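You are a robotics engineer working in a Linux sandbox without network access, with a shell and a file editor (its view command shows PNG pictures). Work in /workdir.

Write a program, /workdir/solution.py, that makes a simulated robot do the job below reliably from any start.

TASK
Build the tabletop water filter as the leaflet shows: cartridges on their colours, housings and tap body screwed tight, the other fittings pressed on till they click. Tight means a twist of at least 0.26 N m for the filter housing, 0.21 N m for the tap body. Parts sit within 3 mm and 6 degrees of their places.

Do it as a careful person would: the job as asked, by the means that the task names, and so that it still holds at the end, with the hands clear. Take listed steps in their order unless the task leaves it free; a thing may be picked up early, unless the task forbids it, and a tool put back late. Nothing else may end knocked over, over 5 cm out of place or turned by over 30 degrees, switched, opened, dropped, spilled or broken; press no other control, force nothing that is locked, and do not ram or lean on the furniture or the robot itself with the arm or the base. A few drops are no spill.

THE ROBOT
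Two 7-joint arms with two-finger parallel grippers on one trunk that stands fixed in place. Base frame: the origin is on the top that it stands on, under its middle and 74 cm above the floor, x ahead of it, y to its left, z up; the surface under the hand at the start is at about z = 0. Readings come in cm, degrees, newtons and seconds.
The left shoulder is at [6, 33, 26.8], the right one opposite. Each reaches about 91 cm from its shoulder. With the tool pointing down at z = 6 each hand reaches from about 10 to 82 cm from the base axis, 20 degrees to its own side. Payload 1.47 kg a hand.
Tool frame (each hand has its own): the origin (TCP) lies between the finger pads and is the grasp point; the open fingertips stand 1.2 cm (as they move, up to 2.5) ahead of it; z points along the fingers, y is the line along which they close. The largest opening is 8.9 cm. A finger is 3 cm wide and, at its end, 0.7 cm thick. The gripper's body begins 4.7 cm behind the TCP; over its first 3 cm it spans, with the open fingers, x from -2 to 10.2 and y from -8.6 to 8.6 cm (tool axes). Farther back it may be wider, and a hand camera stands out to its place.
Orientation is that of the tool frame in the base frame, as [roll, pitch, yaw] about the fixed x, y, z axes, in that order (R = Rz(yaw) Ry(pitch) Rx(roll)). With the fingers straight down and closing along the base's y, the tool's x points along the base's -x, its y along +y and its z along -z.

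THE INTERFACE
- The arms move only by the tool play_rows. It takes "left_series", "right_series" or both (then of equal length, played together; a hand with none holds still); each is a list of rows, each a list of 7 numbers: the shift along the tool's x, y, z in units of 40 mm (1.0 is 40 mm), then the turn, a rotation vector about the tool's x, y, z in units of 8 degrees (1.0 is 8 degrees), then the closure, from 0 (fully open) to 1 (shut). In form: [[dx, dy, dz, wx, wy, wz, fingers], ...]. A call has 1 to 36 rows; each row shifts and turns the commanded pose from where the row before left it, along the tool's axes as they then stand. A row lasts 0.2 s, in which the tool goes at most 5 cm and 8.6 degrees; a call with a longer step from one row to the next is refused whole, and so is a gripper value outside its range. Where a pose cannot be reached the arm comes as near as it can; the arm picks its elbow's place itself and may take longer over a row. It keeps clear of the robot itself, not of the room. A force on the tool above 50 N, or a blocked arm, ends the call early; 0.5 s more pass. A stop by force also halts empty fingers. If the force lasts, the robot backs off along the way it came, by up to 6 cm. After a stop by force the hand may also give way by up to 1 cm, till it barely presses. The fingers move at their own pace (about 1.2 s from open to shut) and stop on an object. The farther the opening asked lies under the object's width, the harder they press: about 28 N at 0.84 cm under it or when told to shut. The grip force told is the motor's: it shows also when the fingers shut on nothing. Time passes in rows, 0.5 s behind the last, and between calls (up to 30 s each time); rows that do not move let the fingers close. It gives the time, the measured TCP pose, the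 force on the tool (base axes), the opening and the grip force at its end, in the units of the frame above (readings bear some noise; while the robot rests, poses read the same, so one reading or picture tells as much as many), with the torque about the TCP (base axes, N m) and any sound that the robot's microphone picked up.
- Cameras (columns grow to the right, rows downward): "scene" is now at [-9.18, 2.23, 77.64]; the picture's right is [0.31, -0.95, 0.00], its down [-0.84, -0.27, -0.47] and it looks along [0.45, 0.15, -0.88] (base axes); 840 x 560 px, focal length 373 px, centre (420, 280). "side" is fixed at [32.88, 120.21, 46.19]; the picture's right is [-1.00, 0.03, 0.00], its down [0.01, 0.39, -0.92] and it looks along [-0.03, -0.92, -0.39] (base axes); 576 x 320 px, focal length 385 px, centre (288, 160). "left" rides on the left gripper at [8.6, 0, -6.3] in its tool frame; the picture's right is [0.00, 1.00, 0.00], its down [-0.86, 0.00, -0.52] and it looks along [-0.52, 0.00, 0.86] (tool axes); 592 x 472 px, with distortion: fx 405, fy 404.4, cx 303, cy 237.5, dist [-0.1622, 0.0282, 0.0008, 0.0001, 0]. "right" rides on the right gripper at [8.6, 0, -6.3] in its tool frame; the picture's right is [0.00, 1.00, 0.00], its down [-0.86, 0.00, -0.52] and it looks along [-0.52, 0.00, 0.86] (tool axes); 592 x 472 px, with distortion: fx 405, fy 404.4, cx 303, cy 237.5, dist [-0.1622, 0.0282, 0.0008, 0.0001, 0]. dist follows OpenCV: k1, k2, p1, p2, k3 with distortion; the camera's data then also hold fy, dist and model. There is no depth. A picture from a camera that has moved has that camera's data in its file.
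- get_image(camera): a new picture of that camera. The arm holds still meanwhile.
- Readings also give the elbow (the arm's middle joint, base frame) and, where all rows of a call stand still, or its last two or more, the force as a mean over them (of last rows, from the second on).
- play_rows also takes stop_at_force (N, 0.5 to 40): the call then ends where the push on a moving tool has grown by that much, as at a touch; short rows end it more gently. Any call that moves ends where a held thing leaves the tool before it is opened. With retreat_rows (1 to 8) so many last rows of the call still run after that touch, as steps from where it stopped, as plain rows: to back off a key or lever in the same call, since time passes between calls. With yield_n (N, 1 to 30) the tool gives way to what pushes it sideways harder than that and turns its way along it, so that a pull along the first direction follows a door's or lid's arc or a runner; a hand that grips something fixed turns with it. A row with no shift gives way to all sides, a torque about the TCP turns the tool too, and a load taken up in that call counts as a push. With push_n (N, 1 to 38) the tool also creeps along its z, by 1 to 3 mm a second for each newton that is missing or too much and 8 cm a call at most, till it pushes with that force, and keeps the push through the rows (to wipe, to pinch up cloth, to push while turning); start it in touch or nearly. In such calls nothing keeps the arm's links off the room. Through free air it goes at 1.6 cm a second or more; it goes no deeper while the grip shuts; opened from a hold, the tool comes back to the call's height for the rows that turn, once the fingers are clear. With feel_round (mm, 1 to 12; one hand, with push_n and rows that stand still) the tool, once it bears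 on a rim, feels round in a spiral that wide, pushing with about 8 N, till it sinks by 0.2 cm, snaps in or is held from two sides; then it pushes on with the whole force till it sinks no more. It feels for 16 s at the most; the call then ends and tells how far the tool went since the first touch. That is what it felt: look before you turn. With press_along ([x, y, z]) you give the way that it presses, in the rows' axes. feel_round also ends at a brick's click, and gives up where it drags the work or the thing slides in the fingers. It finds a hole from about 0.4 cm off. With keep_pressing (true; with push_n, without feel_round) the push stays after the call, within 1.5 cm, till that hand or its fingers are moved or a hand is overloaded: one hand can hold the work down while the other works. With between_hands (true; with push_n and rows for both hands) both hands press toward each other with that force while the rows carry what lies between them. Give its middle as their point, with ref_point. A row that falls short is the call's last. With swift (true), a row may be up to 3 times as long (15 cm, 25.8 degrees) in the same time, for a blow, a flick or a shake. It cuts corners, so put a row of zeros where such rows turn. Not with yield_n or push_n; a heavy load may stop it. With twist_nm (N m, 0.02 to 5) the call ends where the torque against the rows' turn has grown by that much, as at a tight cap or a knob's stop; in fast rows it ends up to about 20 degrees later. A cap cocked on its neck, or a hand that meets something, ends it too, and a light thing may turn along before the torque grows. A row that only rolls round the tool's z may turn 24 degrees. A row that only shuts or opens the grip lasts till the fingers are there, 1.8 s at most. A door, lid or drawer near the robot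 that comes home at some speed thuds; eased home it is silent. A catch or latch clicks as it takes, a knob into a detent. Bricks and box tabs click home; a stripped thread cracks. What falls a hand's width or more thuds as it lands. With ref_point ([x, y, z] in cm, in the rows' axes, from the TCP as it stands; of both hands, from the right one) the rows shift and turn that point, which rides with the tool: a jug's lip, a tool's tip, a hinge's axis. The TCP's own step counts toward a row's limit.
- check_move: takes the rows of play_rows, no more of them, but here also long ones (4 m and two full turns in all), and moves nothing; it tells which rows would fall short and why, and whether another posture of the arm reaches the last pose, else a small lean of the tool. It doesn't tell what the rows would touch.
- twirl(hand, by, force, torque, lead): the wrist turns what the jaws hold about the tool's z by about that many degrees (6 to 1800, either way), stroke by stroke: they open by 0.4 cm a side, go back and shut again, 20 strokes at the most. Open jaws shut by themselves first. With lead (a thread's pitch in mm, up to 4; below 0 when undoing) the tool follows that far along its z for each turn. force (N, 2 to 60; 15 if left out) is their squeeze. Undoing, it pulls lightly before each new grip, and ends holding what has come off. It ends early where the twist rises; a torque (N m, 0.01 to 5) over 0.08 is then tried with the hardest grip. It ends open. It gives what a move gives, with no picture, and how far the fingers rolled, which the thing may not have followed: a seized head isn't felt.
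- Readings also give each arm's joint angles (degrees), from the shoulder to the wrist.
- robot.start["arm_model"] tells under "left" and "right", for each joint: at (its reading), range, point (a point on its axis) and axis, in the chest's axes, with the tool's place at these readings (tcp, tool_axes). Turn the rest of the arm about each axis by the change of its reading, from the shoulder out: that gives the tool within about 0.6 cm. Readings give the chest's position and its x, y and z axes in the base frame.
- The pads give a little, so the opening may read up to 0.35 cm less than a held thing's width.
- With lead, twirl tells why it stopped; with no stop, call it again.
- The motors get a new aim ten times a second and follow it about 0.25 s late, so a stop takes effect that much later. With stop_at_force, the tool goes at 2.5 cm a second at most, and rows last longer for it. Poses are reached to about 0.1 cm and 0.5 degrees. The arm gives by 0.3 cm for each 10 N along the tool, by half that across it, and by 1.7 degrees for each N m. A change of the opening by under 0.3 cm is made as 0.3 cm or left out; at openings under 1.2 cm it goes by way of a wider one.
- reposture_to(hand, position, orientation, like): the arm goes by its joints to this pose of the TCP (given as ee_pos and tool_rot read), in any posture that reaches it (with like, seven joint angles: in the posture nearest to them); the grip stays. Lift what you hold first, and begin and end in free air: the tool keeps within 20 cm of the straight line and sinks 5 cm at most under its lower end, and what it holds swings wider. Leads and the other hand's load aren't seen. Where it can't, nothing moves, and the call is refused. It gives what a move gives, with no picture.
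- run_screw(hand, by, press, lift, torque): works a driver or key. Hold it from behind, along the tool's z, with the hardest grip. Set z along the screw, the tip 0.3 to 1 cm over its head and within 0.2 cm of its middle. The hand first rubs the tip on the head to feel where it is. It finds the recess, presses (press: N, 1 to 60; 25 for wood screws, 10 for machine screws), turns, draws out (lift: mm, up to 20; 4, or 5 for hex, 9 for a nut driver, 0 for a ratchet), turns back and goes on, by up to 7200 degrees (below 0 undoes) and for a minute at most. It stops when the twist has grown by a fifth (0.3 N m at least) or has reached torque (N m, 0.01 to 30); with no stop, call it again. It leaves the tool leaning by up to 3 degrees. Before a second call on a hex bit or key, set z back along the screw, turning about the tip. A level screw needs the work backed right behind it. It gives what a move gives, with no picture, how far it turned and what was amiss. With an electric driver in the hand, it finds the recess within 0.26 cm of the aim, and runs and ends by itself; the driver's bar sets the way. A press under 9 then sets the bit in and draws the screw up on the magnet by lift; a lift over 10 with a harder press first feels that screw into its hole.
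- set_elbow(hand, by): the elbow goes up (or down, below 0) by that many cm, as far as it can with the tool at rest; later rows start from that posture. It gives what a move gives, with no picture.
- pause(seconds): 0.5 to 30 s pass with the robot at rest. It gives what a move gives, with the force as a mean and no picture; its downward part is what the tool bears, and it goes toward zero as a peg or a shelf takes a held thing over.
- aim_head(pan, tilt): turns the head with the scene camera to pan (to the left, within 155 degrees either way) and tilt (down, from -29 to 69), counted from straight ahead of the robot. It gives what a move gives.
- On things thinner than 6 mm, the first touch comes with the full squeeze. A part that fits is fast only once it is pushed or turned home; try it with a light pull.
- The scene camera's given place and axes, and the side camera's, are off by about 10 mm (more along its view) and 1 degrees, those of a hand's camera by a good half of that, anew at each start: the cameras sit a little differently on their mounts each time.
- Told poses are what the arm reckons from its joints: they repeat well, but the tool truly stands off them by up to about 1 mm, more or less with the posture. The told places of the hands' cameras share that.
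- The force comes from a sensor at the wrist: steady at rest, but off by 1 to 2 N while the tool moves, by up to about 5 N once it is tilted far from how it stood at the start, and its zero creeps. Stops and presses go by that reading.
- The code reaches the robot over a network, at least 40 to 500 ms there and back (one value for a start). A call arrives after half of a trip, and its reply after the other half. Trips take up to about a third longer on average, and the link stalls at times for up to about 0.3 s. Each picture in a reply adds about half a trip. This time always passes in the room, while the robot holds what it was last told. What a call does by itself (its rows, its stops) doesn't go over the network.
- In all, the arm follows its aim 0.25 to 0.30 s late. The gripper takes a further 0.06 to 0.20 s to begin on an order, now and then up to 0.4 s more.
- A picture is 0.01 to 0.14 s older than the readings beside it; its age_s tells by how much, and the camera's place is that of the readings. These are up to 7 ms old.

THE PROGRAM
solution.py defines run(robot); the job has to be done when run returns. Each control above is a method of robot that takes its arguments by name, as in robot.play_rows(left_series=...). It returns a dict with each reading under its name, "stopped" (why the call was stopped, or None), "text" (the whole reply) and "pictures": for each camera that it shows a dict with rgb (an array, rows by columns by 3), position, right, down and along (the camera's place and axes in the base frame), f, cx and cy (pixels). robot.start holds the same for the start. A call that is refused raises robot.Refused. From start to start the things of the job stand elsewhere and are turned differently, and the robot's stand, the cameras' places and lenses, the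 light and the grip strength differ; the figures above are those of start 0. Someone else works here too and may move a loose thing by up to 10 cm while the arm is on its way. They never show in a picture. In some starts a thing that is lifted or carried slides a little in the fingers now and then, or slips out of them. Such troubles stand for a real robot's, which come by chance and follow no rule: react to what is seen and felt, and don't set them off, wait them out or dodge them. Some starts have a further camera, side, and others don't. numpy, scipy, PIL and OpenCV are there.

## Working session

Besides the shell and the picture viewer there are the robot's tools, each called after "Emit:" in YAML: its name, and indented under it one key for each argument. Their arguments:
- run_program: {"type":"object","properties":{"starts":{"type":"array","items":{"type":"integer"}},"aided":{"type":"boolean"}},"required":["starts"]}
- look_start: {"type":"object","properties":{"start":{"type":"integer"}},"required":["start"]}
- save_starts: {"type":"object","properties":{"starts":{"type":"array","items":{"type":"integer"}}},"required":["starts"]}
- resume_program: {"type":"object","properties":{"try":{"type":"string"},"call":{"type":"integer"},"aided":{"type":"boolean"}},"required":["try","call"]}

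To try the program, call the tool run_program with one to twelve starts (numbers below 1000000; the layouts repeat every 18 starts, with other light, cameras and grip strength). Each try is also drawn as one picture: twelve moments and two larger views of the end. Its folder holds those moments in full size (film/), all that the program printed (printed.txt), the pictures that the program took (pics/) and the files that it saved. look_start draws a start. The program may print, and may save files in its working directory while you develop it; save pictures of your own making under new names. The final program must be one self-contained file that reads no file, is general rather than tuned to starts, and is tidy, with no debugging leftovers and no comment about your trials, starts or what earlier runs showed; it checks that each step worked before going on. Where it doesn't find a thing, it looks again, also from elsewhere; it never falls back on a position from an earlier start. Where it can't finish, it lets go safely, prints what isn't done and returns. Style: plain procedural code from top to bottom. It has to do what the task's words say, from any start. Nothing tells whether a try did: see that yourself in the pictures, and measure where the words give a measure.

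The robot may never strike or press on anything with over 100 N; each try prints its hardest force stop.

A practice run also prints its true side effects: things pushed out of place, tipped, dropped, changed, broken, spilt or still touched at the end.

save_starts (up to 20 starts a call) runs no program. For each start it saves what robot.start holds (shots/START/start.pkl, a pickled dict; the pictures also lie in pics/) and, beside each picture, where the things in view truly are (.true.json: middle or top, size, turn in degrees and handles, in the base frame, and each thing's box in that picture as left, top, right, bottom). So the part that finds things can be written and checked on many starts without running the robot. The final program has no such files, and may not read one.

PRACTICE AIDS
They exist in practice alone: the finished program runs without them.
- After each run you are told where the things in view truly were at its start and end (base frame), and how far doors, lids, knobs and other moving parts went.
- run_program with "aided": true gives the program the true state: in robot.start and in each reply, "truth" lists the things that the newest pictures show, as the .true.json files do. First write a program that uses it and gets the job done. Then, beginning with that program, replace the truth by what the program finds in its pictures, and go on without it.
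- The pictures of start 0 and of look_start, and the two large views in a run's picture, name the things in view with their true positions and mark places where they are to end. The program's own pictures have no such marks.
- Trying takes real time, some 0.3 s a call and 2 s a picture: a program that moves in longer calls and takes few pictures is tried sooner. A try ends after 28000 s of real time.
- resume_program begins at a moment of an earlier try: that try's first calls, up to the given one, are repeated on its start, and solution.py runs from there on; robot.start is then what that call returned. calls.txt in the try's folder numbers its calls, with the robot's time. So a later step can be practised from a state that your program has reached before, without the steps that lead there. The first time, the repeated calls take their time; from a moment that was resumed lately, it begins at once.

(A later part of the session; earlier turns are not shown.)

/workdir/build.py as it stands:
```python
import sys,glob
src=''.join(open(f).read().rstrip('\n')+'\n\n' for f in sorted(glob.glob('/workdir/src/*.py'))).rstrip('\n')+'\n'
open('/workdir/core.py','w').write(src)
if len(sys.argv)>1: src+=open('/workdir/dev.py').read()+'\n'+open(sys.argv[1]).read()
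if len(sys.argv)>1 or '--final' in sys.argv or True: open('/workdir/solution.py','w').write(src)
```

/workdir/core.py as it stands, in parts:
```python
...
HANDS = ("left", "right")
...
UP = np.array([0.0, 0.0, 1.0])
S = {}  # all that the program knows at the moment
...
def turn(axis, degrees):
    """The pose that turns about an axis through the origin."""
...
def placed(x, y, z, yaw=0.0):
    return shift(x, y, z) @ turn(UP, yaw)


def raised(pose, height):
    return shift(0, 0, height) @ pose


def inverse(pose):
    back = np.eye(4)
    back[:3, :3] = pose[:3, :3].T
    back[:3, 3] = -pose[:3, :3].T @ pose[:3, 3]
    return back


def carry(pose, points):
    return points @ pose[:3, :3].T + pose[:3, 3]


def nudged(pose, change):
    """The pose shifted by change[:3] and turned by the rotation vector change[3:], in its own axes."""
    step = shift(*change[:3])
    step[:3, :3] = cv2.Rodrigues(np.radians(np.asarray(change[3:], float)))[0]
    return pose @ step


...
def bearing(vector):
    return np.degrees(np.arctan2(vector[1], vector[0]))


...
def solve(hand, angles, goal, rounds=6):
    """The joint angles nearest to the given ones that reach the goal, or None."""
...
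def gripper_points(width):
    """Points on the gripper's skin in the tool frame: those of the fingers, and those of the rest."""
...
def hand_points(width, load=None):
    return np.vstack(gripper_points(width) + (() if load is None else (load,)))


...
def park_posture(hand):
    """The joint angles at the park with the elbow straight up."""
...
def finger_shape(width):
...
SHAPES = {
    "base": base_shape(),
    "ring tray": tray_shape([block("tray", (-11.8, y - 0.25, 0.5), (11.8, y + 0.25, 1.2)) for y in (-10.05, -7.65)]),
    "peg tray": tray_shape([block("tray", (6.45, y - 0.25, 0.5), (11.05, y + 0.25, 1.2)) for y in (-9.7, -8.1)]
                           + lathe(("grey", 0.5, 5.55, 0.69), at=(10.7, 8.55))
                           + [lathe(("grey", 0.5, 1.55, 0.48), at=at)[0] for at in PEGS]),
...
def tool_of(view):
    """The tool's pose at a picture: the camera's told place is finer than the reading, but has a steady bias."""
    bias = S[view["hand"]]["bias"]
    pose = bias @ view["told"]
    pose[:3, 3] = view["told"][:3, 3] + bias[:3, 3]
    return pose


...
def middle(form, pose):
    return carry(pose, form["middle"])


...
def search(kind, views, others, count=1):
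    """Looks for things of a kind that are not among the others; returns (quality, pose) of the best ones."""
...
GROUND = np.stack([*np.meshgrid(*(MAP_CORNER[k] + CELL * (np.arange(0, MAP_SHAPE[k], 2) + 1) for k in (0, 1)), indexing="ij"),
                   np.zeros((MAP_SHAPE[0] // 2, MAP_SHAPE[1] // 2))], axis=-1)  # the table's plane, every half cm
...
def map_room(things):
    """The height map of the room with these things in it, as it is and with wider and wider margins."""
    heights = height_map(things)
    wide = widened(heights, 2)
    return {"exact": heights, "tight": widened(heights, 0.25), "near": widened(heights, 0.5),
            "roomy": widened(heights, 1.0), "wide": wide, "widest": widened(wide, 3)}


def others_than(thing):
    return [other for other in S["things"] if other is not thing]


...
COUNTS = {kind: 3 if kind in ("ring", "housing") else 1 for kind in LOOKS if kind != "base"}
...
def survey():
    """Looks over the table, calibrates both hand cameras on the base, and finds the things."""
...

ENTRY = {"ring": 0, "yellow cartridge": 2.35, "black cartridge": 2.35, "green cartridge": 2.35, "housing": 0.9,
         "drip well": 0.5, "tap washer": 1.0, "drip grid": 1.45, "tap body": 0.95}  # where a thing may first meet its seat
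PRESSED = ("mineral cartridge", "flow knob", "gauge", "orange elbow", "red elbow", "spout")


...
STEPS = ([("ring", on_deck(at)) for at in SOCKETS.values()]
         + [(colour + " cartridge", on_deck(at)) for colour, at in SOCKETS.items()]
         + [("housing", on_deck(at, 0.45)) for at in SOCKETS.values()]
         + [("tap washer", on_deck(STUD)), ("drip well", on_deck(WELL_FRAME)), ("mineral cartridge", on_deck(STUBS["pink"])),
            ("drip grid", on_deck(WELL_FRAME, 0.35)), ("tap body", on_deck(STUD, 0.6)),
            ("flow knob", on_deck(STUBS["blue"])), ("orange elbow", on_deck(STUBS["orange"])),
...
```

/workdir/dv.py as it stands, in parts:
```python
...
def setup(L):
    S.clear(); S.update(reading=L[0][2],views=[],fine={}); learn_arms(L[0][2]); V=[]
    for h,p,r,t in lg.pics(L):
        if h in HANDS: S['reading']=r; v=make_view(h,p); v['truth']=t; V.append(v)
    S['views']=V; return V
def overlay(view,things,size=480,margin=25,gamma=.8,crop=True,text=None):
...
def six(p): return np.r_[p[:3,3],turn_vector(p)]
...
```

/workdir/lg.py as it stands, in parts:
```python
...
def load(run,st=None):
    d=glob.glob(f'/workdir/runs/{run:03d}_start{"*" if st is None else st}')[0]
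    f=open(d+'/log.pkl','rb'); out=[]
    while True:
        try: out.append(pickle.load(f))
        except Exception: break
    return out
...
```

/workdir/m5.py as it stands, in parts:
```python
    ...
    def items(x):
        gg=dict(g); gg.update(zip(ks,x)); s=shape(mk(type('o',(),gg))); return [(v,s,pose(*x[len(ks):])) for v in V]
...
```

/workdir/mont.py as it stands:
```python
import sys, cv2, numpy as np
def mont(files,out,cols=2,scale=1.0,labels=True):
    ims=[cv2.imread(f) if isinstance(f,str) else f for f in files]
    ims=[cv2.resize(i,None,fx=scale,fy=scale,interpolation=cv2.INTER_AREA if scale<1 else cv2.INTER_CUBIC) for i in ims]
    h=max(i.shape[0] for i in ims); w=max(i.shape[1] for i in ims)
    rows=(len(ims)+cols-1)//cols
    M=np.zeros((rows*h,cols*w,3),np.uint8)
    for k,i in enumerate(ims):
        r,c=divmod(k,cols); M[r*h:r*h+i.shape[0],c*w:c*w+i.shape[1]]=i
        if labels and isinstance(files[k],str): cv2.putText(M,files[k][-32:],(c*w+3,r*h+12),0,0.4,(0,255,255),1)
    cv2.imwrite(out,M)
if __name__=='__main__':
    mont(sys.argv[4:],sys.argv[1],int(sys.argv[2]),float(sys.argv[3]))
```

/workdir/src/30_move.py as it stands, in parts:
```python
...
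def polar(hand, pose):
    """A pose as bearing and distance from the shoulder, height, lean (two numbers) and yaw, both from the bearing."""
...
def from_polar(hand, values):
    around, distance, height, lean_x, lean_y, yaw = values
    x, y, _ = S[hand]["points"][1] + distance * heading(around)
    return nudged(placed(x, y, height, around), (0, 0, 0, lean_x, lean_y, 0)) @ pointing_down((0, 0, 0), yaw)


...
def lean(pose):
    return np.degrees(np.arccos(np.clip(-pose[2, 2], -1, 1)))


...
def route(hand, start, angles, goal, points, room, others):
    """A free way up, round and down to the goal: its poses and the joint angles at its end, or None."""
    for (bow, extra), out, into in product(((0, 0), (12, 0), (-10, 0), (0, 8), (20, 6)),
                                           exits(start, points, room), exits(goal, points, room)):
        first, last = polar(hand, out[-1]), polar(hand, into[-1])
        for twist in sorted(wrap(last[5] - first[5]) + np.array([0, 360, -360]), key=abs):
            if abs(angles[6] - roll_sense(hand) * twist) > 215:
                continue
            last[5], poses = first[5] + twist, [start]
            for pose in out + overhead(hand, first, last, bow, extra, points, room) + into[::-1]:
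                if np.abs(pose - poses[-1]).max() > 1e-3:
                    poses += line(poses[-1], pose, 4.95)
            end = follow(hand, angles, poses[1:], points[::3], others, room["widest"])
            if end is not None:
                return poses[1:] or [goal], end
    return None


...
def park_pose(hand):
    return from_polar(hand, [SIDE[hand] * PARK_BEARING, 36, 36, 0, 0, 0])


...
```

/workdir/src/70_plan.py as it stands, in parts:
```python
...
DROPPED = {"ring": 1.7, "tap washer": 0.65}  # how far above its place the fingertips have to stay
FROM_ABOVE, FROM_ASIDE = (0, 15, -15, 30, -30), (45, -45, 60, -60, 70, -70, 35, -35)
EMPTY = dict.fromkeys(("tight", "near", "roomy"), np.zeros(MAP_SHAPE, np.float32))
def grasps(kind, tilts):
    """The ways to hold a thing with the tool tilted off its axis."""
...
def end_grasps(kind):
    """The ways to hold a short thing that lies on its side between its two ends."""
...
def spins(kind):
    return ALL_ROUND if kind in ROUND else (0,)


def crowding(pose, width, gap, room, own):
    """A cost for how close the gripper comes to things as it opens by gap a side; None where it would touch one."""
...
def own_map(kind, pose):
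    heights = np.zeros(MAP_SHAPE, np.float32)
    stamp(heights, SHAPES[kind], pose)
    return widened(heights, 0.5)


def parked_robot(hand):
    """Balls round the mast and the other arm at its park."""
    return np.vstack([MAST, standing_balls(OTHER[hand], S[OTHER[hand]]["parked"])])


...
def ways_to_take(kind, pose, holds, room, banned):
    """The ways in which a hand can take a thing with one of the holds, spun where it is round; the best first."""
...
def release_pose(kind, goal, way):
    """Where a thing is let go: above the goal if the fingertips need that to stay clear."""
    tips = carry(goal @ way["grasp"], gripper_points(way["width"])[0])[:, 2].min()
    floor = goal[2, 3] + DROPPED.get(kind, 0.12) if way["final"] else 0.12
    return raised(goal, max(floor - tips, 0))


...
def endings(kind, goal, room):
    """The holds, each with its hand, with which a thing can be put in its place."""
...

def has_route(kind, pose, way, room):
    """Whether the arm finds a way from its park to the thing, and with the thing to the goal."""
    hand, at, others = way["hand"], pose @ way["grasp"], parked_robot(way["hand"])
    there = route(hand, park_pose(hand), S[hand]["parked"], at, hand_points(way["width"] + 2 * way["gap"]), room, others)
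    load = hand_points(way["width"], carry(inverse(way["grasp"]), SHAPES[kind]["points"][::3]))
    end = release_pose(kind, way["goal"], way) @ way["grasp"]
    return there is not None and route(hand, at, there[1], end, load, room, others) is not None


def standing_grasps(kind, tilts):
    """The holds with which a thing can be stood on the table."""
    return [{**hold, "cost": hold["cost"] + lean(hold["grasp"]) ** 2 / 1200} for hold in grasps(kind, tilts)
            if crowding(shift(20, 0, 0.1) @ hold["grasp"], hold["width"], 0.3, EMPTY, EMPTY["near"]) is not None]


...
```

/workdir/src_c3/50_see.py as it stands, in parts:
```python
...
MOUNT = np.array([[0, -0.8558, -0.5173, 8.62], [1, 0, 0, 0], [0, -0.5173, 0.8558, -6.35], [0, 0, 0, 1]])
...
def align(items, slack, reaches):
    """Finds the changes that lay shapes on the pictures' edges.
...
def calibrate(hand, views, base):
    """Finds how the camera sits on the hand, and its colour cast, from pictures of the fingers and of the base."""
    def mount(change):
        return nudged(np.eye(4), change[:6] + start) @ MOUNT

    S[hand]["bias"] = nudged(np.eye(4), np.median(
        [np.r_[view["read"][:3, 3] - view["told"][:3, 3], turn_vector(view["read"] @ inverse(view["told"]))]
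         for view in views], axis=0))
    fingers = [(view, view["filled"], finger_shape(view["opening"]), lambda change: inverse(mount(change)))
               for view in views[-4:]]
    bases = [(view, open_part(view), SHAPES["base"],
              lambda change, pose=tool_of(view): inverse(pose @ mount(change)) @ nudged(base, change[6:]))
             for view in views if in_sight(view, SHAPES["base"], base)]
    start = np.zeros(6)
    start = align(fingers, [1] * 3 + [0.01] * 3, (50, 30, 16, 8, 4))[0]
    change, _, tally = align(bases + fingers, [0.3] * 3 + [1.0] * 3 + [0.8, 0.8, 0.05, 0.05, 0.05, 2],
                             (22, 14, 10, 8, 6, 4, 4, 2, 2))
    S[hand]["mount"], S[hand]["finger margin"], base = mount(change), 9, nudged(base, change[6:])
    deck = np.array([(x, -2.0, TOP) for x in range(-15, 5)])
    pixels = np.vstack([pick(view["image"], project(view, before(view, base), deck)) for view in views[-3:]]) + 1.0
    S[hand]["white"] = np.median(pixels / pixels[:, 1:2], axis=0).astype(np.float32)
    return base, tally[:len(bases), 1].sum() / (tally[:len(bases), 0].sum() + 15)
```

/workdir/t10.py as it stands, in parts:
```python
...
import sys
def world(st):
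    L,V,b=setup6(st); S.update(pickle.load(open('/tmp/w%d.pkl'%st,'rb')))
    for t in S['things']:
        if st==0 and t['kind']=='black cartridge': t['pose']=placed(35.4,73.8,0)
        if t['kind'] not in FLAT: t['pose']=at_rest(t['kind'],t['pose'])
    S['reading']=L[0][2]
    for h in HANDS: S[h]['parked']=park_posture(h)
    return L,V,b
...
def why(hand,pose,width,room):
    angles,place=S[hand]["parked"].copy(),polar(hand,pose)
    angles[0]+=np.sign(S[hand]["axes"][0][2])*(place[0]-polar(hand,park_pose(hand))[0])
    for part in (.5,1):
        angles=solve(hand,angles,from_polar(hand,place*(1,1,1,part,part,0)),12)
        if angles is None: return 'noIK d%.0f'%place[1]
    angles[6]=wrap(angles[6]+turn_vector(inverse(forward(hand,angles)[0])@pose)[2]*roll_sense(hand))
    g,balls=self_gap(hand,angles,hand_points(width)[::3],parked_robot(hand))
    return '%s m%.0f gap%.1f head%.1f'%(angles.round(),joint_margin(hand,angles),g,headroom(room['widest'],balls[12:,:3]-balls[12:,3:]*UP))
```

View /workdir/v/a.png

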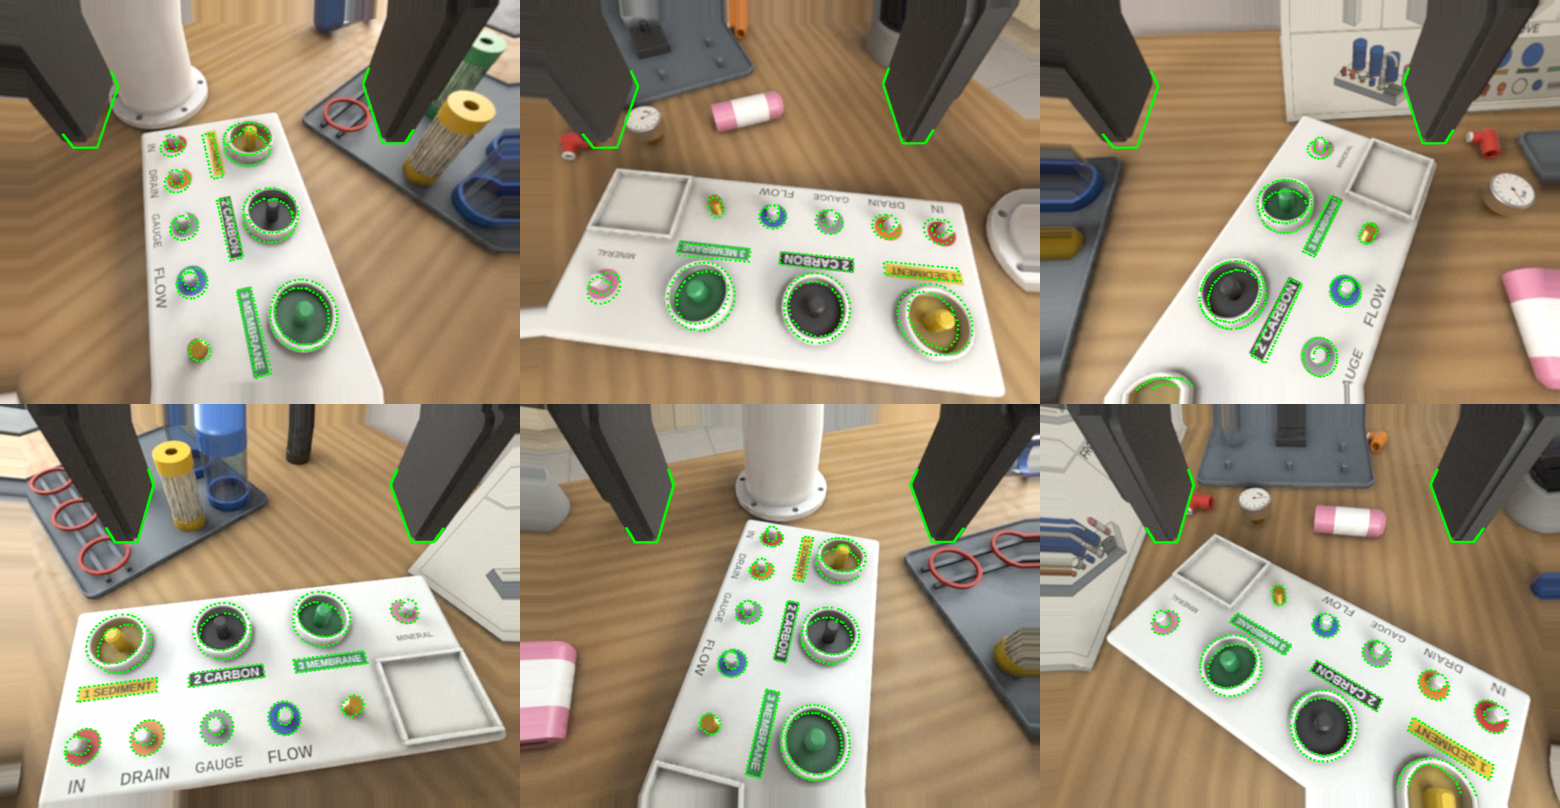

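```bash
cd /workdir; python3 - <<'E'
p='/workdir/src/50_see.py'; s=open(p).read()
old=s[s.index('    start = np.zeros(6)\n'):s.index('    S[hand]["mount"], S[hand]["finger margin"]')]
new='''    guesses = []
    for right, along in product((-0.7, 0, 0.7), (-0.8, 0, 0.8)):
        start = np.r_[MOUNT[:3, :3] @ (right, 0, along), 0, 0, 0]
        change, _, tally = align(fingers[-2:], [1] * 3 + [0.01] * 3, (40, 20, 10, 5, 3))
        guesses.append((tally[:, 1].sum() / (tally[:, 0].sum() + 15), start + change))
    start = max(guesses, key=lambda guess: guess[0])[1]
    change, _, tally = align(bases + fingers, [0.3] * 3 + [1.0] * 3 + [0.8, 0.8, 0.05, 0.05, 0.05, 2],
                             (22, 14, 10, 8, 6, 4, 4, 2, 2))
'''
s=s.replace(old,new); open(p,'w').write(s)
E
python3 build.py; cat > t15.py <<'E'
from dv import *
import sys
for a in sys.argv[1:]:
    run,st=map(int,a.split(':')); L=lg.load(run,st); V=setup(L)[:16]; S['views']=V
    x=GROUND[...,0]; S['table']=(x>-10)&(x<75); t=time.process_time()
    first=V[:8]; base=search('base',first,[])[0][1]; o=a
    for h in ('right','left'):
        vs=[v for v in V if v['hand']==h]; vs=vs[:7]
        base,q=calibrate(h,vs,base); o+=' %s q%.2f %s'%(h[0],q,six(S[h]['mount']@inverse(MOUNT)).round(1))
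    print(o,'%.1fs'%(time.process_time()-t),flush=True)
E
(python3 t15.py 6:0 6:1 6:2 6:3 6:4 6:5 6:6 6:7 6:8 6:9 > /tmp/a.txt 2>&1 & python3 t15.py 6:10 6:11 7:1 7:4 7:8 7:9 7:18 8:12 8:13 8:14 > /tmp/b.txt 2>&1; wait); cat /tmp/a.txt /tmp/b.txt
```

```text
6:0 r q0.74 [-0.5 -0.3  0.   0.   0.6 -0.3] l q0.73 [ 0.  -0.4 -0.8 -0.4 -0.2  0.4] 3.8s
6:1 r q0.70 [-0.5  0.1  0.3 -0.3 -0.1  0.5] l q0.75 [-0.1 -0.5  0.  -0.5 -0.3  0.3] 4.0s
6:2 r q0.67 [ 0.   0.4  0.1  0.1 -0.1 -0.3] l q0.66 [-0.2 -0.   1.  -0.2 -0.1 -0.3] 3.6s
6:3 r q0.75 [-0.5  0.4 -0.1 -0.2  0.1 -0.1] l q0.77 [ 0.3  0.2 -0.2 -0.5 -0.1  0.4] 2.4s
6:4 r q0.67 [ 0.1  0.4 -0.2  0.2  0.2  0.1] l q0.73 [ 0.5  0.  -0.9 -0.8 -0.5  0.3] 2.9s
6:5 r q0.74 [-0.   0.2  0.7 -0.4 -0.1 -0.3] l q0.66 [-0.5 -0.2 -0.4 -0.3 -0.1  0.3] 2.6s
6:6 r q0.72 [ 0.1 -0.7  0.3 -0.4  0.2  0.3] l q0.42 [ 0.1  0.4  0.8 -0.1  0.   0.2] 2.9s
6:7 r q0.69 [-0.4  0.4 -0.5 -0.   0.1  0.2] l q0.68 [-0.6  0.1  0.   0.6  0.2 -0.6] 3.4s
6:8 r q0.69 [-0.5 -0.1 -0.6 -0.5 -0.3 -0.1] l q0.68 [-0.7 -0.5  0.4  0.4  0.1 -0.6] 2.9s
6:9 r q0.66 [-0.2 -0.4 -0.4 -0.   0.1  0.2] l q0.70 [-1.2 -0.2  1.2 -0.3 -0.5  0.2] 3.3s
6:10 r q0.73 [ 0.3 -0.4 -0.9 -0.5 -0.3 -0.1] l q0.76 [-0.3  0.3  0.5  0.   0.  -0.2] 2.7s
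6:11 r q0.67 [ 0.1 -0.4  0.2  1.  -0.  -0.2] l q0.73 [-0.8 -0.1  0.4  0.3 -0.1  0. ] 4.1s
7:1 r q0.71 [-0.5  0.1  0.3 -0.3 -0.1  0.6] l q0.75 [-0.1 -0.5  0.  -0.5 -0.3  0.4] 3.7s
7:4 r q0.67 [ 0.1  0.4 -0.2  0.2  0.2  0.1] l q0.73 [ 0.5 -0.  -0.9 -0.8 -0.5  0.3] 2.8s
7:8 r q0.69 [-0.5 -0.1 -0.6 -0.4 -0.3 -0. ] l q0.69 [-0.7 -0.5  0.4  0.4  0.1 -0.6] 3.1s
7:9 r q0.66 [-0.2 -0.4 -0.4 -0.   0.1  0.1] l q0.69 [-1.2 -0.2  1.2 -0.4 -0.4  0.2] 3.6s
7:18 r q0.69 [-1.2 -0.1  1.3 -0.1 -0.6  0.2] l q0.71 [ 0.6  0.2 -0.2 -0.1  0.3  0.2] 3.8s
8:12 r q0.67 [-0.2  0.   0.7 -0.3  0.1  0.5] l q0.68 [-0.6  0.1  0.5 -0.3 -0.1 -0.2] 2.4s
8:13 r q0.63 [-0.9 -0.6  0.4  0.7 -0.1  1.8] l q0.65 [-0.5  0.5  0.3  0.2 -0.1  0.3] 3.6s
8:14 r q0.64 [-0.2 -0.8 -0.7  0.6  0.3  0.1] l q0.66 [ 0.9  0.1 -0.7  0.4  0.   0.1] 3.3s
```

```bash
cd /workdir; python3 - <<'E'
p='/workdir/src/50_see.py'; s=open(p).read()
old=s[s.index('    change, _, tally = align(bases + fingers'):s.index('    S[hand]["mount"], S[hand]["finger margin"]')]
new='''    change = align(bases + fingers, [0.3, 0.3, 0.3, 1, 1, 0.01, 0.8, 0.8, 0.05, 0.05, 0.05, 3], (22, 14, 10, 8, 6))[0]
    start, base = start + change[:6], nudged(base, change[6:])
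    change, _, tally = align(bases + fingers, [0.3, 0.3, 0.3, 1, 1, 0.6, 0.3, 0.3, 0.05, 0.05, 0.05, 1], (6, 4, 4, 2, 2))
    S["fq"]=tally[len(bases):, 1].sum() / (tally[len(bases):, 0].sum() + 15)
'''
s=s.replace(old,new); open(p,'w').write(s)
E
python3 build.py; sed -i "s/o+=' %s q%.2f %s'%(h\[0\],q,/o+=' %s q%.2f f%.2f %.1f %s'%(h[0],q,S['fq'],bearing(base[:3,0]),/" t15.py
(python3 t15.py 6:0 6:1 6:2 6:3 6:4 6:5 6:6 6:7 6:8 6:9 > /tmp/a.txt 2>&1 & python3 t15.py 6:10 6:11  7:18 8:12 8:13 8:14 > /tmp/b.txt 2>&1; wait); cat /tmp/a.txt /tmp/b.txt
```

```text
6:0 r q0.75 f0.62 -96.0 [-0.5 -0.3  0.   0.   0.6 -0.3] l q0.74 f0.71 -95.9 [ 0.1 -0.4 -0.8 -0.4 -0.2  0.4] 3.9s
6:1 r q0.70 f0.53 106.1 [-0.5  0.1  0.3 -0.3 -0.1  0.5] l q0.75 f0.63 106.1 [-0.1 -0.5  0.  -0.5 -0.3  0.3] 4.5s
6:2 r q0.67 f0.62 -90.0 [ 0.   0.4  0.1  0.1 -0.1 -0.3] l q0.67 f0.64 -90.1 [-0.2 -0.   1.1 -0.2 -0.  -0.3] 4.0s
6:3 r q0.75 f0.59 -91.5 [-0.5  0.4 -0.1 -0.2  0.1 -0.1] l q0.77 f0.71 -91.5 [ 0.3  0.2 -0.2 -0.5 -0.1  0.4] 2.5s
6:4 r q0.68 f0.57 -90.0 [ 0.1  0.4 -0.2  0.2  0.1  0.1] l q0.73 f0.76 -89.9 [ 0.5  0.  -0.9 -0.8 -0.5  0.3] 3.3s
6:5 r q0.75 f0.59 -88.2 [-0.   0.2  0.7 -0.4 -0.1 -0.3] l q0.65 f0.67 -88.2 [-0.5 -0.2 -0.4 -0.3 -0.1  0.3] 2.9s
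6:6 r q0.72 f0.58 -89.9 [ 0.1 -0.7  0.3 -0.4  0.3  0.3] l q0.42 f0.32 -90.2 [ 0.1  0.4  0.8 -0.1  0.   0.3] 2.9s
6:7 r q0.71 f0.59 -92.5 [-0.4  0.4 -0.5 -0.   0.1  0.2] l q0.68 f0.61 -92.4 [-0.6  0.1  0.   0.6  0.2 -0.6] 3.5s
6:8 r q0.69 f0.52 -89.3 [-0.5 -0.1 -0.6 -0.5 -0.3 -0.1] l q0.69 f0.57 -89.1 [-0.7 -0.5  0.4  0.4  0.1 -0.6] 3.0s
6:9 r q0.66 f0.55 -89.9 [-0.2 -0.4 -0.4 -0.   0.   0.2] l q0.69 f0.61 -90.0 [-1.2 -0.2  1.2 -0.3 -0.5  0.2] 3.3s
6:10 r q0.73 f0.49 -90.0 [ 0.3 -0.4 -0.9 -0.5 -0.3 -0.1] l q0.76 f0.61 -89.9 [-0.3  0.3  0.5  0.   0.  -0.2] 2.9s
6:11 r q0.67 f0.55 -89.9 [ 0.1 -0.4  0.2  1.  -0.  -0.2] l q0.74 f0.60 -90.0 [-0.8 -0.1  0.4  0.3 -0.1  0.1] 4.4s
7:18 r q0.68 f0.58 -95.9 [-1.2 -0.1  1.3 -0.1 -0.6  0.2] l q0.71 f0.71 -96.0 [ 0.6  0.2 -0.2 -0.1  0.3  0.2] 4.1s
8:12 r q0.68 f0.66 20.1 [-0.1 -0.   0.7 -0.3  0.1  0.4] l q0.68 f0.62 20.1 [-0.6  0.1  0.5 -0.3 -0.  -0.2] 2.8s
8:13 r q0.64 f0.59 -31.7 [-1.1 -0.7  0.7  0.3  0.3  0.4] l q0.65 f0.67 -31.5 [-0.5  0.5  0.3  0.2 -0.1  0.3] 3.8s
8:14 r q0.65 f0.68 34.2 [-0.2 -0.8 -0.7  0.6  0.2  0.1] l q0.66 f0.68 34.2 [ 0.9  0.1 -0.7  0.4 -0.   0.1] 3.3s
```

```bash
cd /workdir; python3 - <<'E'
from dv import *
L=lg.load(6,6); V=setup(L)[:16]; x=GROUND[...,0]; S['table']=(x>-10)&(x<75)
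base=search('base',V[:8],[])[0][1]
for h in ('right','left'): base,q=calibrate(h,[v for v in V if v['hand']==h][:7],base)
ims=[overlay(V[k],[(SHAPES['base'],base),(finger_shape(V[k]['opening']),tool_of(V[k]))],720,crop=False,gamma=1) for k in (9,13)]
cv2.imwrite('v/a.png',np.hstack(ims))
E
```

```text
(no output)
```

View /workdir/v/a.png

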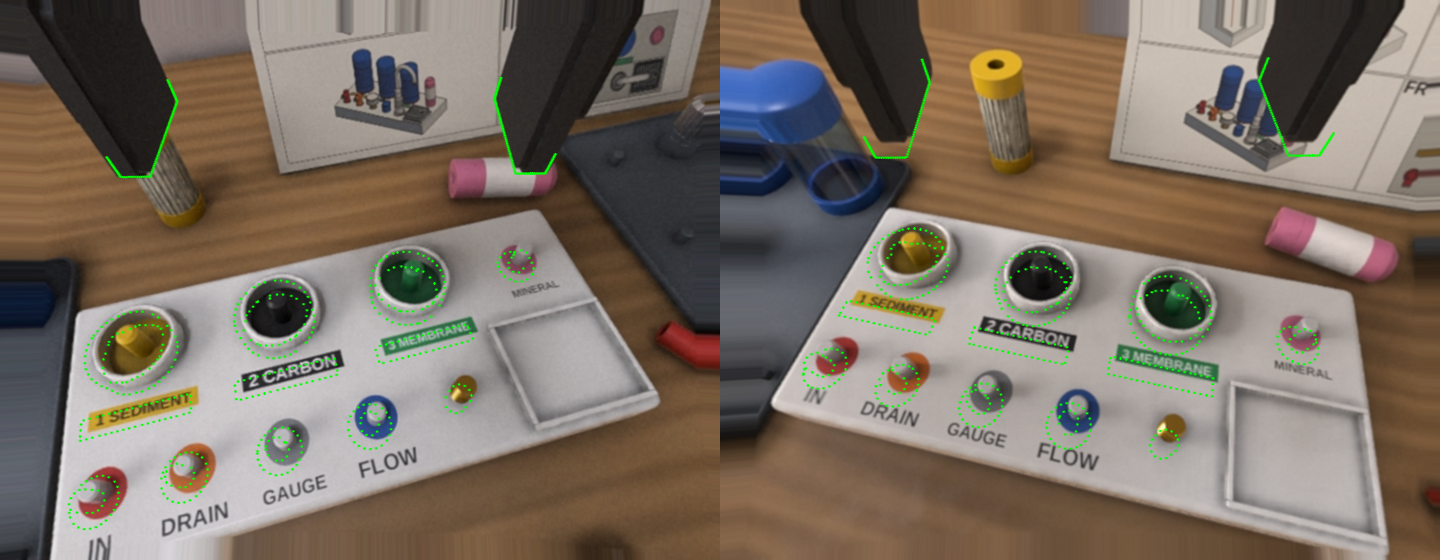

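```bash
cd /workdir; python3 - <<'E'
p='/workdir/src/50_see.py'; s=open(p).read()
old=s[s.index('    guesses = []\n'):s.index('    start = max(guesses')]
new='''    plain = {**views[-1], "image": np.max([view["image"] for view in views], axis=0)}  # the fingers alone stay dark
    guesses = []
    for offset in product((-0.6, 0, 0.6), (-0.6, 0, 0.6), (-1, 0, 1)):
        start = np.r_[MOUNT[:3, :3] @ offset, 0, 0, 0]
        change, _, tally = align([(plain, *fingers[-1][1:])], [1] * 3 + [0.01] * 3, (30, 15, 8, 4))
        guesses.append((tally[0, 1] / (tally[0, 0] + 15), start + change))
'''
s=s.replace(old,new); open(p,'w').write(s)
E
python3 build.py; (python3 t15.py 6:0 6:1 6:2 6:3 6:4 6:5 6:6 6:7  > /tmp/a.txt 2>&1 & python3 t15.py 6:8 6:9 6:10 6:11  7:18 8:12 8:13 8:14 > /tmp/b.txt 2>&1; wait); cat /tmp/a.txt /tmp/b.txt
```

```text
6:0 r q0.75 f0.62 -96.0 [-0.5 -0.3  0.   0.   0.6 -0.3] l q0.74 f0.71 -95.9 [ 0.1 -0.4 -0.8 -0.4 -0.2  0.4] 3.4s
6:1 r q0.70 f0.53 106.1 [-0.5  0.1  0.3 -0.3 -0.1  0.5] l q0.75 f0.63 106.1 [-0.1 -0.5  0.  -0.5 -0.3  0.3] 4.0s
6:2 r q0.67 f0.63 -90.0 [ 0.   0.4  0.1  0.1 -0.1 -0.3] l q0.67 f0.64 -90.1 [-0.2 -0.   1.1 -0.2 -0.  -0.3] 4.2s
6:3 r q0.75 f0.59 -91.5 [-0.5  0.4 -0.1 -0.2  0.1 -0.1] l q0.77 f0.72 -91.5 [ 0.3  0.2 -0.2 -0.5 -0.1  0.4] 2.8s
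6:4 r q0.67 f0.56 -90.1 [ 0.1  0.4 -0.2  0.2  0.1  0.1] l q0.73 f0.76 -89.9 [ 0.5  0.  -0.9 -0.8 -0.5  0.3] 3.1s
6:5 r q0.74 f0.59 -88.2 [-0.   0.2  0.7 -0.4 -0.1 -0.2] l q0.66 f0.66 -88.2 [-0.5 -0.2 -0.4 -0.3 -0.1  0.3] 2.6s
6:6 r q0.72 f0.58 -89.9 [ 0.1 -0.7  0.3 -0.4  0.3  0.3] l q0.70 f0.67 -89.8 [ 0.7  0.4  0.8  0.   0.3 -0. ] 3.0s
6:7 r q0.70 f0.59 -92.5 [-0.4  0.4 -0.5 -0.   0.1  0.2] l q0.68 f0.61 -92.4 [-0.6  0.1  0.   0.6  0.2 -0.6] 3.8s
6:8 r q0.69 f0.52 -89.3 [-0.5 -0.1 -0.6 -0.5 -0.3 -0.1] l q0.69 f0.58 -89.1 [-0.7 -0.5  0.4  0.4  0.1 -0.6] 2.9s
6:9 r q0.66 f0.55 -89.9 [-0.2 -0.4 -0.4 -0.   0.   0.2] l q0.70 f0.59 -90.0 [-1.2 -0.2  1.2 -0.3 -0.4  0.2] 3.5s
6:10 r q0.73 f0.49 -90.0 [ 0.3 -0.4 -0.9 -0.5 -0.3 -0.1] l q0.76 f0.61 -89.9 [-0.3  0.3  0.5  0.   0.  -0.2] 2.8s
6:11 r q0.67 f0.54 -89.9 [ 0.1 -0.4  0.2  1.  -0.  -0.2] l q0.74 f0.60 -90.0 [-0.8 -0.1  0.4  0.3 -0.1  0. ] 4.1s
7:18 r q0.69 f0.57 -95.9 [-1.2 -0.1  1.3 -0.1 -0.6  0.2] l q0.71 f0.71 -96.0 [ 0.6  0.2 -0.2 -0.1  0.3  0.2] 4.1s
8:12 r q0.68 f0.66 20.1 [-0.1 -0.   0.7 -0.3  0.1  0.4] l q0.69 f0.62 20.1 [-0.6  0.1  0.5 -0.3 -0.  -0.2] 2.7s
8:13 r q0.64 f0.59 -31.7 [-1.1 -0.7  0.7  0.3  0.3  0.4] l q0.66 f0.68 -31.5 [-0.5  0.5  0.3  0.2 -0.1  0.3] 3.6s
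8:14 r q0.66 f0.68 34.2 [-0.2 -0.8 -0.7  0.6  0.2  0.1] l q0.66 f0.68 34.2 [ 0.9  0.1 -0.7  0.4 -0.   0.1] 3.4s
```

```bash
cd /workdir; cat > mkw.py <<'E'
# replays the survey on logged views -> w/wST.pkl ; compares with the truth
from dv import *
import sys,os
os.makedirs('w',exist_ok=True)
NM={'filter housing':'housing','sealing ring':'ring','pressure gauge':'gauge','filter base':'base'}
for a in sys.argv[1:]:
    run,st=map(int,a.split(':')); L=lg.load(run,st); V=setup(L)[:16]; S['views']=[]; Q=list(V); t=time.process_time()
    def lk(hand):
        v=Q.pop(0); assert v['hand']==hand; S['views']=S['views']+[v]; return v
    core.look=lk; core.travel=lambda *a:None; core.park=lambda *a:None; core.note=lambda *a,**k:None
    S['reading']=L[0][2]
    for h in HANDS: S[h]['parked']=park_posture(h)
    survey(); o=''
    for T in L[0][2].get('truth',[]):
        k=NM.get(T['name'],T['name']); c=[np.linalg.norm(middle(SHAPES[k],x['pose'])[:2]-T['centre'][:2]) for x in S['things'] if x['kind']==k]
        if not c or min(c)>.5: o+=' %s:%s'%(k,'%.1f'%min(c) if c else 'NONE')
    miss=[k for k,n in COUNTS.items() if sum(x['kind']==k for x in S['things'])<n]
    print(a,'missing',miss,o,'%.0fs'%(time.process_time()-t),flush=True)
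    pickle.dump({k:v for k,v in S.items() if k not in('views','room','robot')},open('w/w%d.pkl'%st,'wb'))
E
(python3 mkw.py 6:0 6:1 6:2 6:3 6:4 6:5 6:6 6:7  > /tmp/a.txt 2>&1 & python3 mkw.py 6:8 6:9 6:10 6:11  8:12 8:13 8:14 > /tmp/b.txt 2>&1; wait); cat /tmp/a.txt /tmp/b.txt
```

```text
Traceback (most recent call last):
  File "/workdir/mkw.py", line 13, in <module>
    survey(); o=''
    ~~~~~~^^
  File "/workdir/core.py", line 1403, in survey
    look(hand)
    ~~~~^^^^^^
  File "/workdir/mkw.py", line 9, in lk
    v=Q.pop(0); assert v['hand']==hand; S['views']=S['views']+[v]; return v
                       ^^^^^^^^^^^^^^^
AssertionError
Traceback (most recent call last):
  File "/workdir/mkw.py", line 13, in <module>
    survey(); o=''
    ~~~~~~^^
  File "/workdir/core.py", line 1403, in survey
    look(hand)
    ~~~~^^^^^^
  File "/workdir/mkw.py", line 9, in lk
    v=Q.pop(0); assert v['hand']==hand; S['views']=S['views']+[v]; return v
                       ^^^^^^^^^^^^^^^
AssertionError
```

```bash
cd /workdir; python3 - <<'E'
from dv import *
V=setup(lg.load(6,0)); print(''.join(v['hand'][0] for v in V))
V=setup(lg.load(8,12)); print(''.join(v['hand'][0] for v in V))
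E
cat x/survey.py | head -30
```

```text
rllllrrrrrrlll
rllllrrrrrrrlllllllllllllllll
def lookout(hand,around,distance=40,height=40,tilt=18):
    return from_polar(hand,[SIDE[hand]*around,distance,height,0,0,0])@turn((0,1,0),tilt)
def flat_room():
    H=np.zeros(MAP_SHAPE,np.float32); x=MAP_CORNER[0]+CELL*np.arange(MAP_SHAPE[0])
    H[:]=np.where(x>74,200,np.clip((x-47)*1.45,0,30))[:,None]
    return {'wide':widened(H,2),'widest':widened(H,5)}
_play=play
def play(hand,poses,**o):
    if len(poses)>7 and hand=='left':
        poses=poses[::-2][::-1]
        r=command('play_rows',**{hand+'_series':rows_through(tool(hand),poses,S[hand]['grip'])},swift=True)
        return r['stopped']
    return _play(hand,poses,**o)
def run(robot):
    t0=_tm.time()
    robot=_Rec(robot); S.clear(); S.update(robot=robot,reading=robot.start); learn_arms(robot.start); S['room']=flat_room()
    for hand,around in [('right',110),('left',-55),('left',0),('left',55),('left',110),('right',55),('right',0),('right',-55)]:
        travel(hand,lookout(hand,around)); robot.get_image(camera=hand)
    b=[t for t in robot.start['truth'] if t['name']=='filter base'][0]; c=np.array(b['centre'])
    for hand in ('right','left'):
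        a=bearing(c-S[hand]['points'][1])
        for yaw in (0,110,-110):
            travel(hand,pointing_down((c[0],c[1],21),a+yaw,0)); robot.get_image(camera=hand)
        if hand=='right': travel(hand,lookout(hand,70))
    print(S['reading']['t'],round(_tm.time()-t0))
```

```bash
cd /workdir; python3 - <<'E'
s=open('mkw.py').read()
s=s.replace("Q=list(V);","Q=list(V) if run!=6 else V[:11]+[None]+V[11:14]+[None];")
s=s.replace("v=Q.pop(0); assert","v=Q.pop(0)\n        if v is None: return\n        assert")
open('mkw.py','w').write(s)
E
(python3 mkw.py 6:0 6:1 6:2 6:3 6:4 6:5 6:6 6:7  > /tmp/a.txt 2>&1 & python3 mkw.py 6:8 6:9 6:10 6:11  8:12 8:13 8:14 > /tmp/b.txt 2>&1; wait); cat /tmp/a.txt /tmp/b.txt
```

```text
6:0 missing ['black cartridge']  black cartridge:NONE 14s
6:1 missing []  12s
6:2 missing []  10s
6:3 missing []  7s
6:4 missing []  9s
6:5 missing []  9s
6:6 missing []  11s
6:7 missing []  7s
6:8 missing []  11s
6:9 missing []  10s
6:10 missing []  7s
6:11 missing []  16s
8:12 missing []  9s
8:13 missing []  11s
8:14 missing []  21s
```

```bash
cd /workdir; python3 - <<'E'
s=open('t10.py').read()
a=s.index('def world'); b=s.index('def job')
s=s[:a]+'''core.note=lambda *a,**k:None
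def world(st):
    S.clear(); S.update(pickle.load(open('/workdir/w/w%d.pkl'%st,'rb')))
    if st==0 and not any(t['kind']=='black cartridge' for t in S['things']): S['things'].append({'kind':'black cartridge','pose':placed(35.4,73.8,0)})
    for h in HANDS: S[h]['parked']=park_posture(h)
    return None,None,S['base']['pose']
'''+s[b:]
s=s.replace('''    angles,place=S[hand]["parked"].copy(),polar(hand,pose)
    angles[0]+=np.sign(S[hand]["axes"][0][2])*(place[0]-polar(hand,park_pose(hand))[0])''','''    angles,place,home=S[hand]["parked"].copy(),polar(hand,pose),polar(hand,park_pose(hand))
    angles[0]+=np.sign(S[hand]["axes"][0][2])*(place[0]-home[0])''').replace("from_polar(hand,place*(1,1,1,part,part,0))","from_polar(hand,[place[0],*(home+part*(place-home))[1:5],0])")
open('t10.py','w').write(s)
p='/workdir/src/70_plan.py'; s=open(p).read()
old=s[s.index('def has_route'):s.index('def standing_grasps')]
new='''def hover_pose(kind, pose, way):
    """The tool's pose for a close look at a thing before it is gripped: with the fingertips clear above it."""
    top = carry(pose, SHAPES[kind]["points"])[:, 2].max()
    tips = carry(pose @ way["grasp"], gripper_points(way["width"])[0])[:, 2].min()
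    return raised(pose @ way["grasp"], max(top + 1.5 - tips, 3.5))


def has_route(kind, pose, way, room):
    """Whether the arm finds a way from its park to the thing, and with the thing to the goal."""
    hand, at, others = way["hand"], pose @ way["grasp"], parked_robot(way["hand"])
    points, end = hand_points(way["width"] + 2 * way["gap"]), release_pose(kind, way["goal"], way) @ way["grasp"]
    there = route(hand, park_pose(hand), S[hand]["parked"], hover_pose(kind, pose, way), points, room, others)
    load = hand_points(way["width"], carry(inverse(way["grasp"]), SHAPES[kind]["points"][::3]))
    height = hover_height(kind, way)
    there = there and route(hand, at, solve(hand, there[1], at, 12), raised(end, height), load, room, others)
    return there and route(hand, raised(end, 7), solve(hand, there[1], raised(end, 7), 12), park_pose(hand), points, room, others)


'''
s=s.replace(old,new)
s=s.replace('''FROM_ABOVE, FROM_ASIDE =''','''ENTRY = {"ring": 0, "yellow cartridge": 2.35, "black cartridge": 2.35, "green cartridge": 2.35, "housing": 0.9,
         "drip well": 0.5, "tap washer": 1.0, "drip grid": 1.45, "tap body": 0.95, "mineral cartridge": 1.3, "flow knob": 1.3,
         "gauge": 1.3, "orange elbow": 1.3, "red elbow": 1.3, "spout": 1.3}  # how far above its seat a thing may meet it
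FROM_ABOVE, FROM_ASIDE =''')
s=s.replace('''def has_route(''','''def hover_height(kind, way):
    """How far above its goal a thing is held for a look at both."""
    return 2.5 if not way["final"] else 11 if kind == "housing" else ENTRY[kind] + 2.2


def has_route(''')
open(p,'w').write(s)
p='/workdir/src/30_move.py'; s=open(p).read()
s=s.replace('''    """A free way up, round and down to the goal: its poses and the joint angles at its end, or None."""
''','''    """A free way up, round and down to the goal: its poses and the joint angles at its end, or None."""
    if angles is None:
        return None
''')
open(p,'w').write(s)
E
python3 build.py; cat > t11.py <<'E'
from t10 import *
from collections import Counter
def upto(st,kind):
    L,V,b=world(st)
    for k,loc in STEPS:
        t=[t for t in S['things'] if t['kind']==k and not t.get('done')][0]
        if k.startswith(kind): return b,t,b@loc
        t['done']=True; t['pose']=b@loc
if __name__=='__main__':
  for a in sys.argv[1:]:
    st,kind=a.split(':'); b,t,goal=upto(int(st),kind); kind=t['kind']; room=map_room(others_than(t)); p=t['pose']
    ends=endings(kind,goal,room); print('==',a,'at',middle(SHAPES[kind],p).round(1),'axis',p[:3,2].round(2),'goal',goal[:2,3].round(0),round(bearing(b[:3,0])))
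    print(' ends',[(e['hand'][0],round(lean(e['grasp'])),e['width'],round(float(e['cost']),1)) for e in sorted(ends,key=lambda e:e['cost'])][:9])
    G=[g for g in grasps(kind,(0,15,-15))]; own=own_map(kind,goal)
    for tl in (0,15,-15):
        ok=[(s,goal@turn(UP,s)@g['grasp'],g) for g in grasps(kind,(tl,))[:4] for s in spins(kind)]; ok=[o for o in ok if crowding(release_pose(kind,goal,{'grasp':inverse(goal)@o[1],'width':o[2]['width'],'final':True})@inverse(goal)@o[1],o[2]['width'],.3,room,own) is not None]
        print('  end tilt',tl,'free',sorted({round(bearing((inverse(b)@o[1])[:3,0])) for o in ok}))
        if len(ends)<3:
          for o in ok[::max(1,len(ok)//3)][:3]: print('      ',[why(h,o[1],o[2]['width'],room) for h in HANDS])
    if not ends: continue
    own=own_map(kind,p)
    for nm,hs in (('above',grasps(kind,FROM_ABOVE)),('aside',standing_grasps(kind,FROM_ASIDE)),('level',grasps(kind,(90,-90,110,-110,135,-135))+end_grasps(kind))):
        G=[(h,p@turn(UP,s)@h['grasp']) for h in hs for s in spins(kind)]; G=[g for g in G if lean(g[1])<76 and abs(g[1][2,1])<.55]
        if not G: continue
        ok=[g for g in G if crowding(g[1],g[0]['width'],.3,room,own) is not None]
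        W=list(islice(ways_to_take(kind,p,hs,room,[]),40))
        print(' ',nm,len(G),'free',len(ok),'reach',Counter((w['hand'][0],round(lean(p@w['grasp']))) for w in W).most_common(5))
        if ok and not W: print('    ',[why(h,ok[0][1],ok[0][0]['width'],room) for h in HANDS])
E
(python3 t10.py 12 13 > /tmp/a.txt 2>&1 &  python3 t10.py 14 0 > /tmp/b.txt 2>&1; wait); cat /tmp/a.txt /tmp/b.txt; python3 t11.py 12:hou 14:red 0:flo| cut -c1-250
```

```text
Traceback (most recent call last):
  File "/workdir/t10.py", line 26, in <module>
    L,V,b=world(st); job(b,'%d'%st)
                     ~~~^^^^^^^^^^^
  File "/workdir/t10.py", line 14, in job
    try: w=plan(t,b@loc,[])
           ~~~~^^^^^^^^^^^^
  File "/workdir/core.py", line 1376, in plan
    way = next_move(kind, thing["pose"], ends, room, banned, depth)
  File "/workdir/core.py", line 1354, in next_move
    return next((way for way in ways if has_route(kind, pose, way, room)), None)
  File "/workdir/core.py", line 1354, in <genexpr>
    return next((way for way in ways if has_route(kind, pose, way, room)), None)
                                        ~~~~~~~~~^^^^^^^^^^^^^^^^^^^^^^^
  File "/workdir/core.py", line 1338, in has_route
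    height = hover_height(kind, way)
  File "/workdir/core.py", line 1329, in hover_height
    return 2.5 if not way["final"] else 11 if kind == "housing" else ENTRY[kind] + 2.2
                                                                     ~~~~~^^^^^^
KeyError: 'mineral cartridge'
Traceback (most recent call last):
  File "/workdir/t10.py", line 26, in <module>
    L,V,b=world(st); job(b,'%d'%st)
                     ~~~^^^^^^^^^^^
  File "/workdir/t10.py", line 14, in job
    try: w=plan(t,b@loc,[])
           ~~~~^^^^^^^^^^^^
  File "/workdir/core.py", line 1376, in plan
    way = next_move(kind, thing["pose"], ends, room, banned, depth)
  File "/workdir/core.py", line 1363, in next_move
    for move in islice((move for move in moves if next_move(kind, move["goal"], ends, room, [], depth - 1)), 2):
                ~~~~~~^^^^^^^^^^^^^^^^^^^^^^^^^^^^^^^^^^^^^^^^^^^^^^^^^^^^^^^^^^^^^^^^^^^^^^^^^^^^^^^^^^^^^^^^^
  File "/workdir/core.py", line 1363, in <genexpr>
    for move in islice((move for move in moves if next_move(kind, move["goal"], ends, room, [], depth - 1)), 2):
                                                  ~~~~~~~~~^^^^^^^^^^^^^^^^^^^^^^^^^^^^^^^^^^^^^^^^^^^^^^^
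  File "/workdir/core.py", line 1354, in next_move
    return next((way for way in ways if has_route(kind, pose, way, room)), None)
  File "/workdir/core.py", line 1354, in <genexpr>
    return next((way for way in ways if has_route(kind, pose, way, room)), None)
                                        ~~~~~~~~~^^^^^^^^^^^^^^^^^^^^^^^
  File "/workdir/core.py", line 1338, in has_route
    height = hover_height(kind, way)
  File "/workdir/core.py", line 1329, in hover_height
    return 2.5 if not way["final"] else 11 if kind == "housing" else ENTRY[kind] + 2.2
                                                                     ~~~~~^^^^^^
KeyError: 'mineral cartridge'
== 12:hou at [22.8 73.   2.8] axis [-0.59  0.8   0.  ] goal [18. 26.] 20
 ends []
  end tilt 0 free [-170, -160, -150, -140, -130, -120, -110, -100, -90, -80, -70, -60, -50, -40, -30, -20, -10, 0, 10, 20, 30, 40, 50, 60, 70, 80, 90, 100, 110, 120, 130, 140, 150, 160, 170, 180]
       ['[ 31. -81.   0. 181.   0.  80.  51.] m-0 gap1.5 head11.0', '[78. 30.  0. 92. -0. 58. 58.] m88 gap-2.6 head11.0']
       ['[ 31. -81.   0. 181.   0.  80. -69.] m-0 gap1.5 head11.0', '[ 78.  30.   0.  92.  -0.  58. 178.] m-3 gap-2.6 head11.0']
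       ['[ 31. -81.   0. 180.   0.  81. 171.] m1 gap-0.6 head12.0', '[ 78.  29.   0.  92.  -0.  59. -62.] m89 gap-2.6 head12.0']
  end tilt 15 free [-170, -160, -150, -140, -130, -120, -110, -100, -90, -80, -70, -60, -50, -40, -30, -20, -10, 0, 10, 20, 30, 40, 50, 60, 70, 80, 90, 100, 110, 120, 130, 140, 150, 160, 170, 180]
       ['[  45. -100.   14.  186.    0.   88.   64.] m-5 gap-0.9 head10.8', '[ 79.  25.   3. 101. -20.  48.  74.] m80 gap-2.8 head10.8']
       ['[ 18. -89. -15. 183.   0.  83. -82.] m-2 gap0.5 head10.8', '[ 78.  43.   0.  68.  -1.  84. 178.] m-3 gap-4.5 head10.8']
       ['[ 32. -55.   2. 170.  -0.  80. 173.] m2 gap0.5 head11.8', '[ 77.  25.  -3. 100.  20.  51. -78.] m81 gap0.5 head11.8']
  end tilt -15 free [-170, -160, -150, -140, -130, -120, -110, -100, -90, -80, -70, -60, -50, -40, -30, -20, -10, 0, 10, 20, 30, 40, 50, 60, 70, 80, 90, 100, 110, 120, 130, 140, 150, 160, 170, 180]
       ['[ 26. -61. -10. 174.   2.  78.  42.] m7 gap4.6 head10.8', '[76. 37. -3. 80. 15. 73. 48.] m81 gap1.1 head10.8']
       ['[ 38. -67.  12. 177.  -1.  78. -57.] m4 gap3.5 head10.8', '[ 78.  21.  -0. 110.   1.  34. 177.] m-2 gap2.5 head10.8']
       ['[  27. -119.   -3.  188.   -0.   96.  168.] m-7 gap-2.3 head11.2', '[ 80.  36.   4.  80. -15.  73. -51.] m82 gap-8.4 head11.8']
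== 14:red at [ 44.  -24.1   1.1] axis [-0.94 -0.35  0.  ] goal [ 19. -11.] 34
 ends [('l', 0, 1.8, 4.2), ('l', 0, 1.8, 5.2), ('r', 0, 1.8, 5.9), ('r', 0, 1.8, 6.9), ('l', 15, 1.8, 8.8), ('l', 15, 1.8, 9.8), ('l', 15, 1.8, 9.9), ('l', 15, 1.8, 10.9), ('r', 15, 1.8, 11.3)]
  end tilt 0 free [-90]
  end tilt 15 free [-90, 90]
  end tilt -15 free [-90]
  above 4 free 0 reach []
  aside 24 free 0 reach []
  level 324 free 68 reach [(('r', 9), 2), (('l', 19), 2), (('l', 9), 2), (('r', 39), 2), (('r', 21), 2)]
== 0:flo at [ 15.6 -19.2   1.1] axis [0. 0. 1.] goal [34. 21.] -96
 ends [('r', 30, 2.8, 17.9), ('r', 30, 2.8, 18.8), ('r', 30, 2.8, 19.7), ('r', 30, 2.8, 20.7)]
  end tilt 0 free []
  end tilt 15 free []
  end tilt -15 free []
  above 360 free 360 reach [(('l', 30), 15), (('l', 0), 11), (('r', 30), 9), (('l', 15), 1)]
  aside 144 free 124 reach [(('l', 35), 16), (('r', 35), 7)]
```

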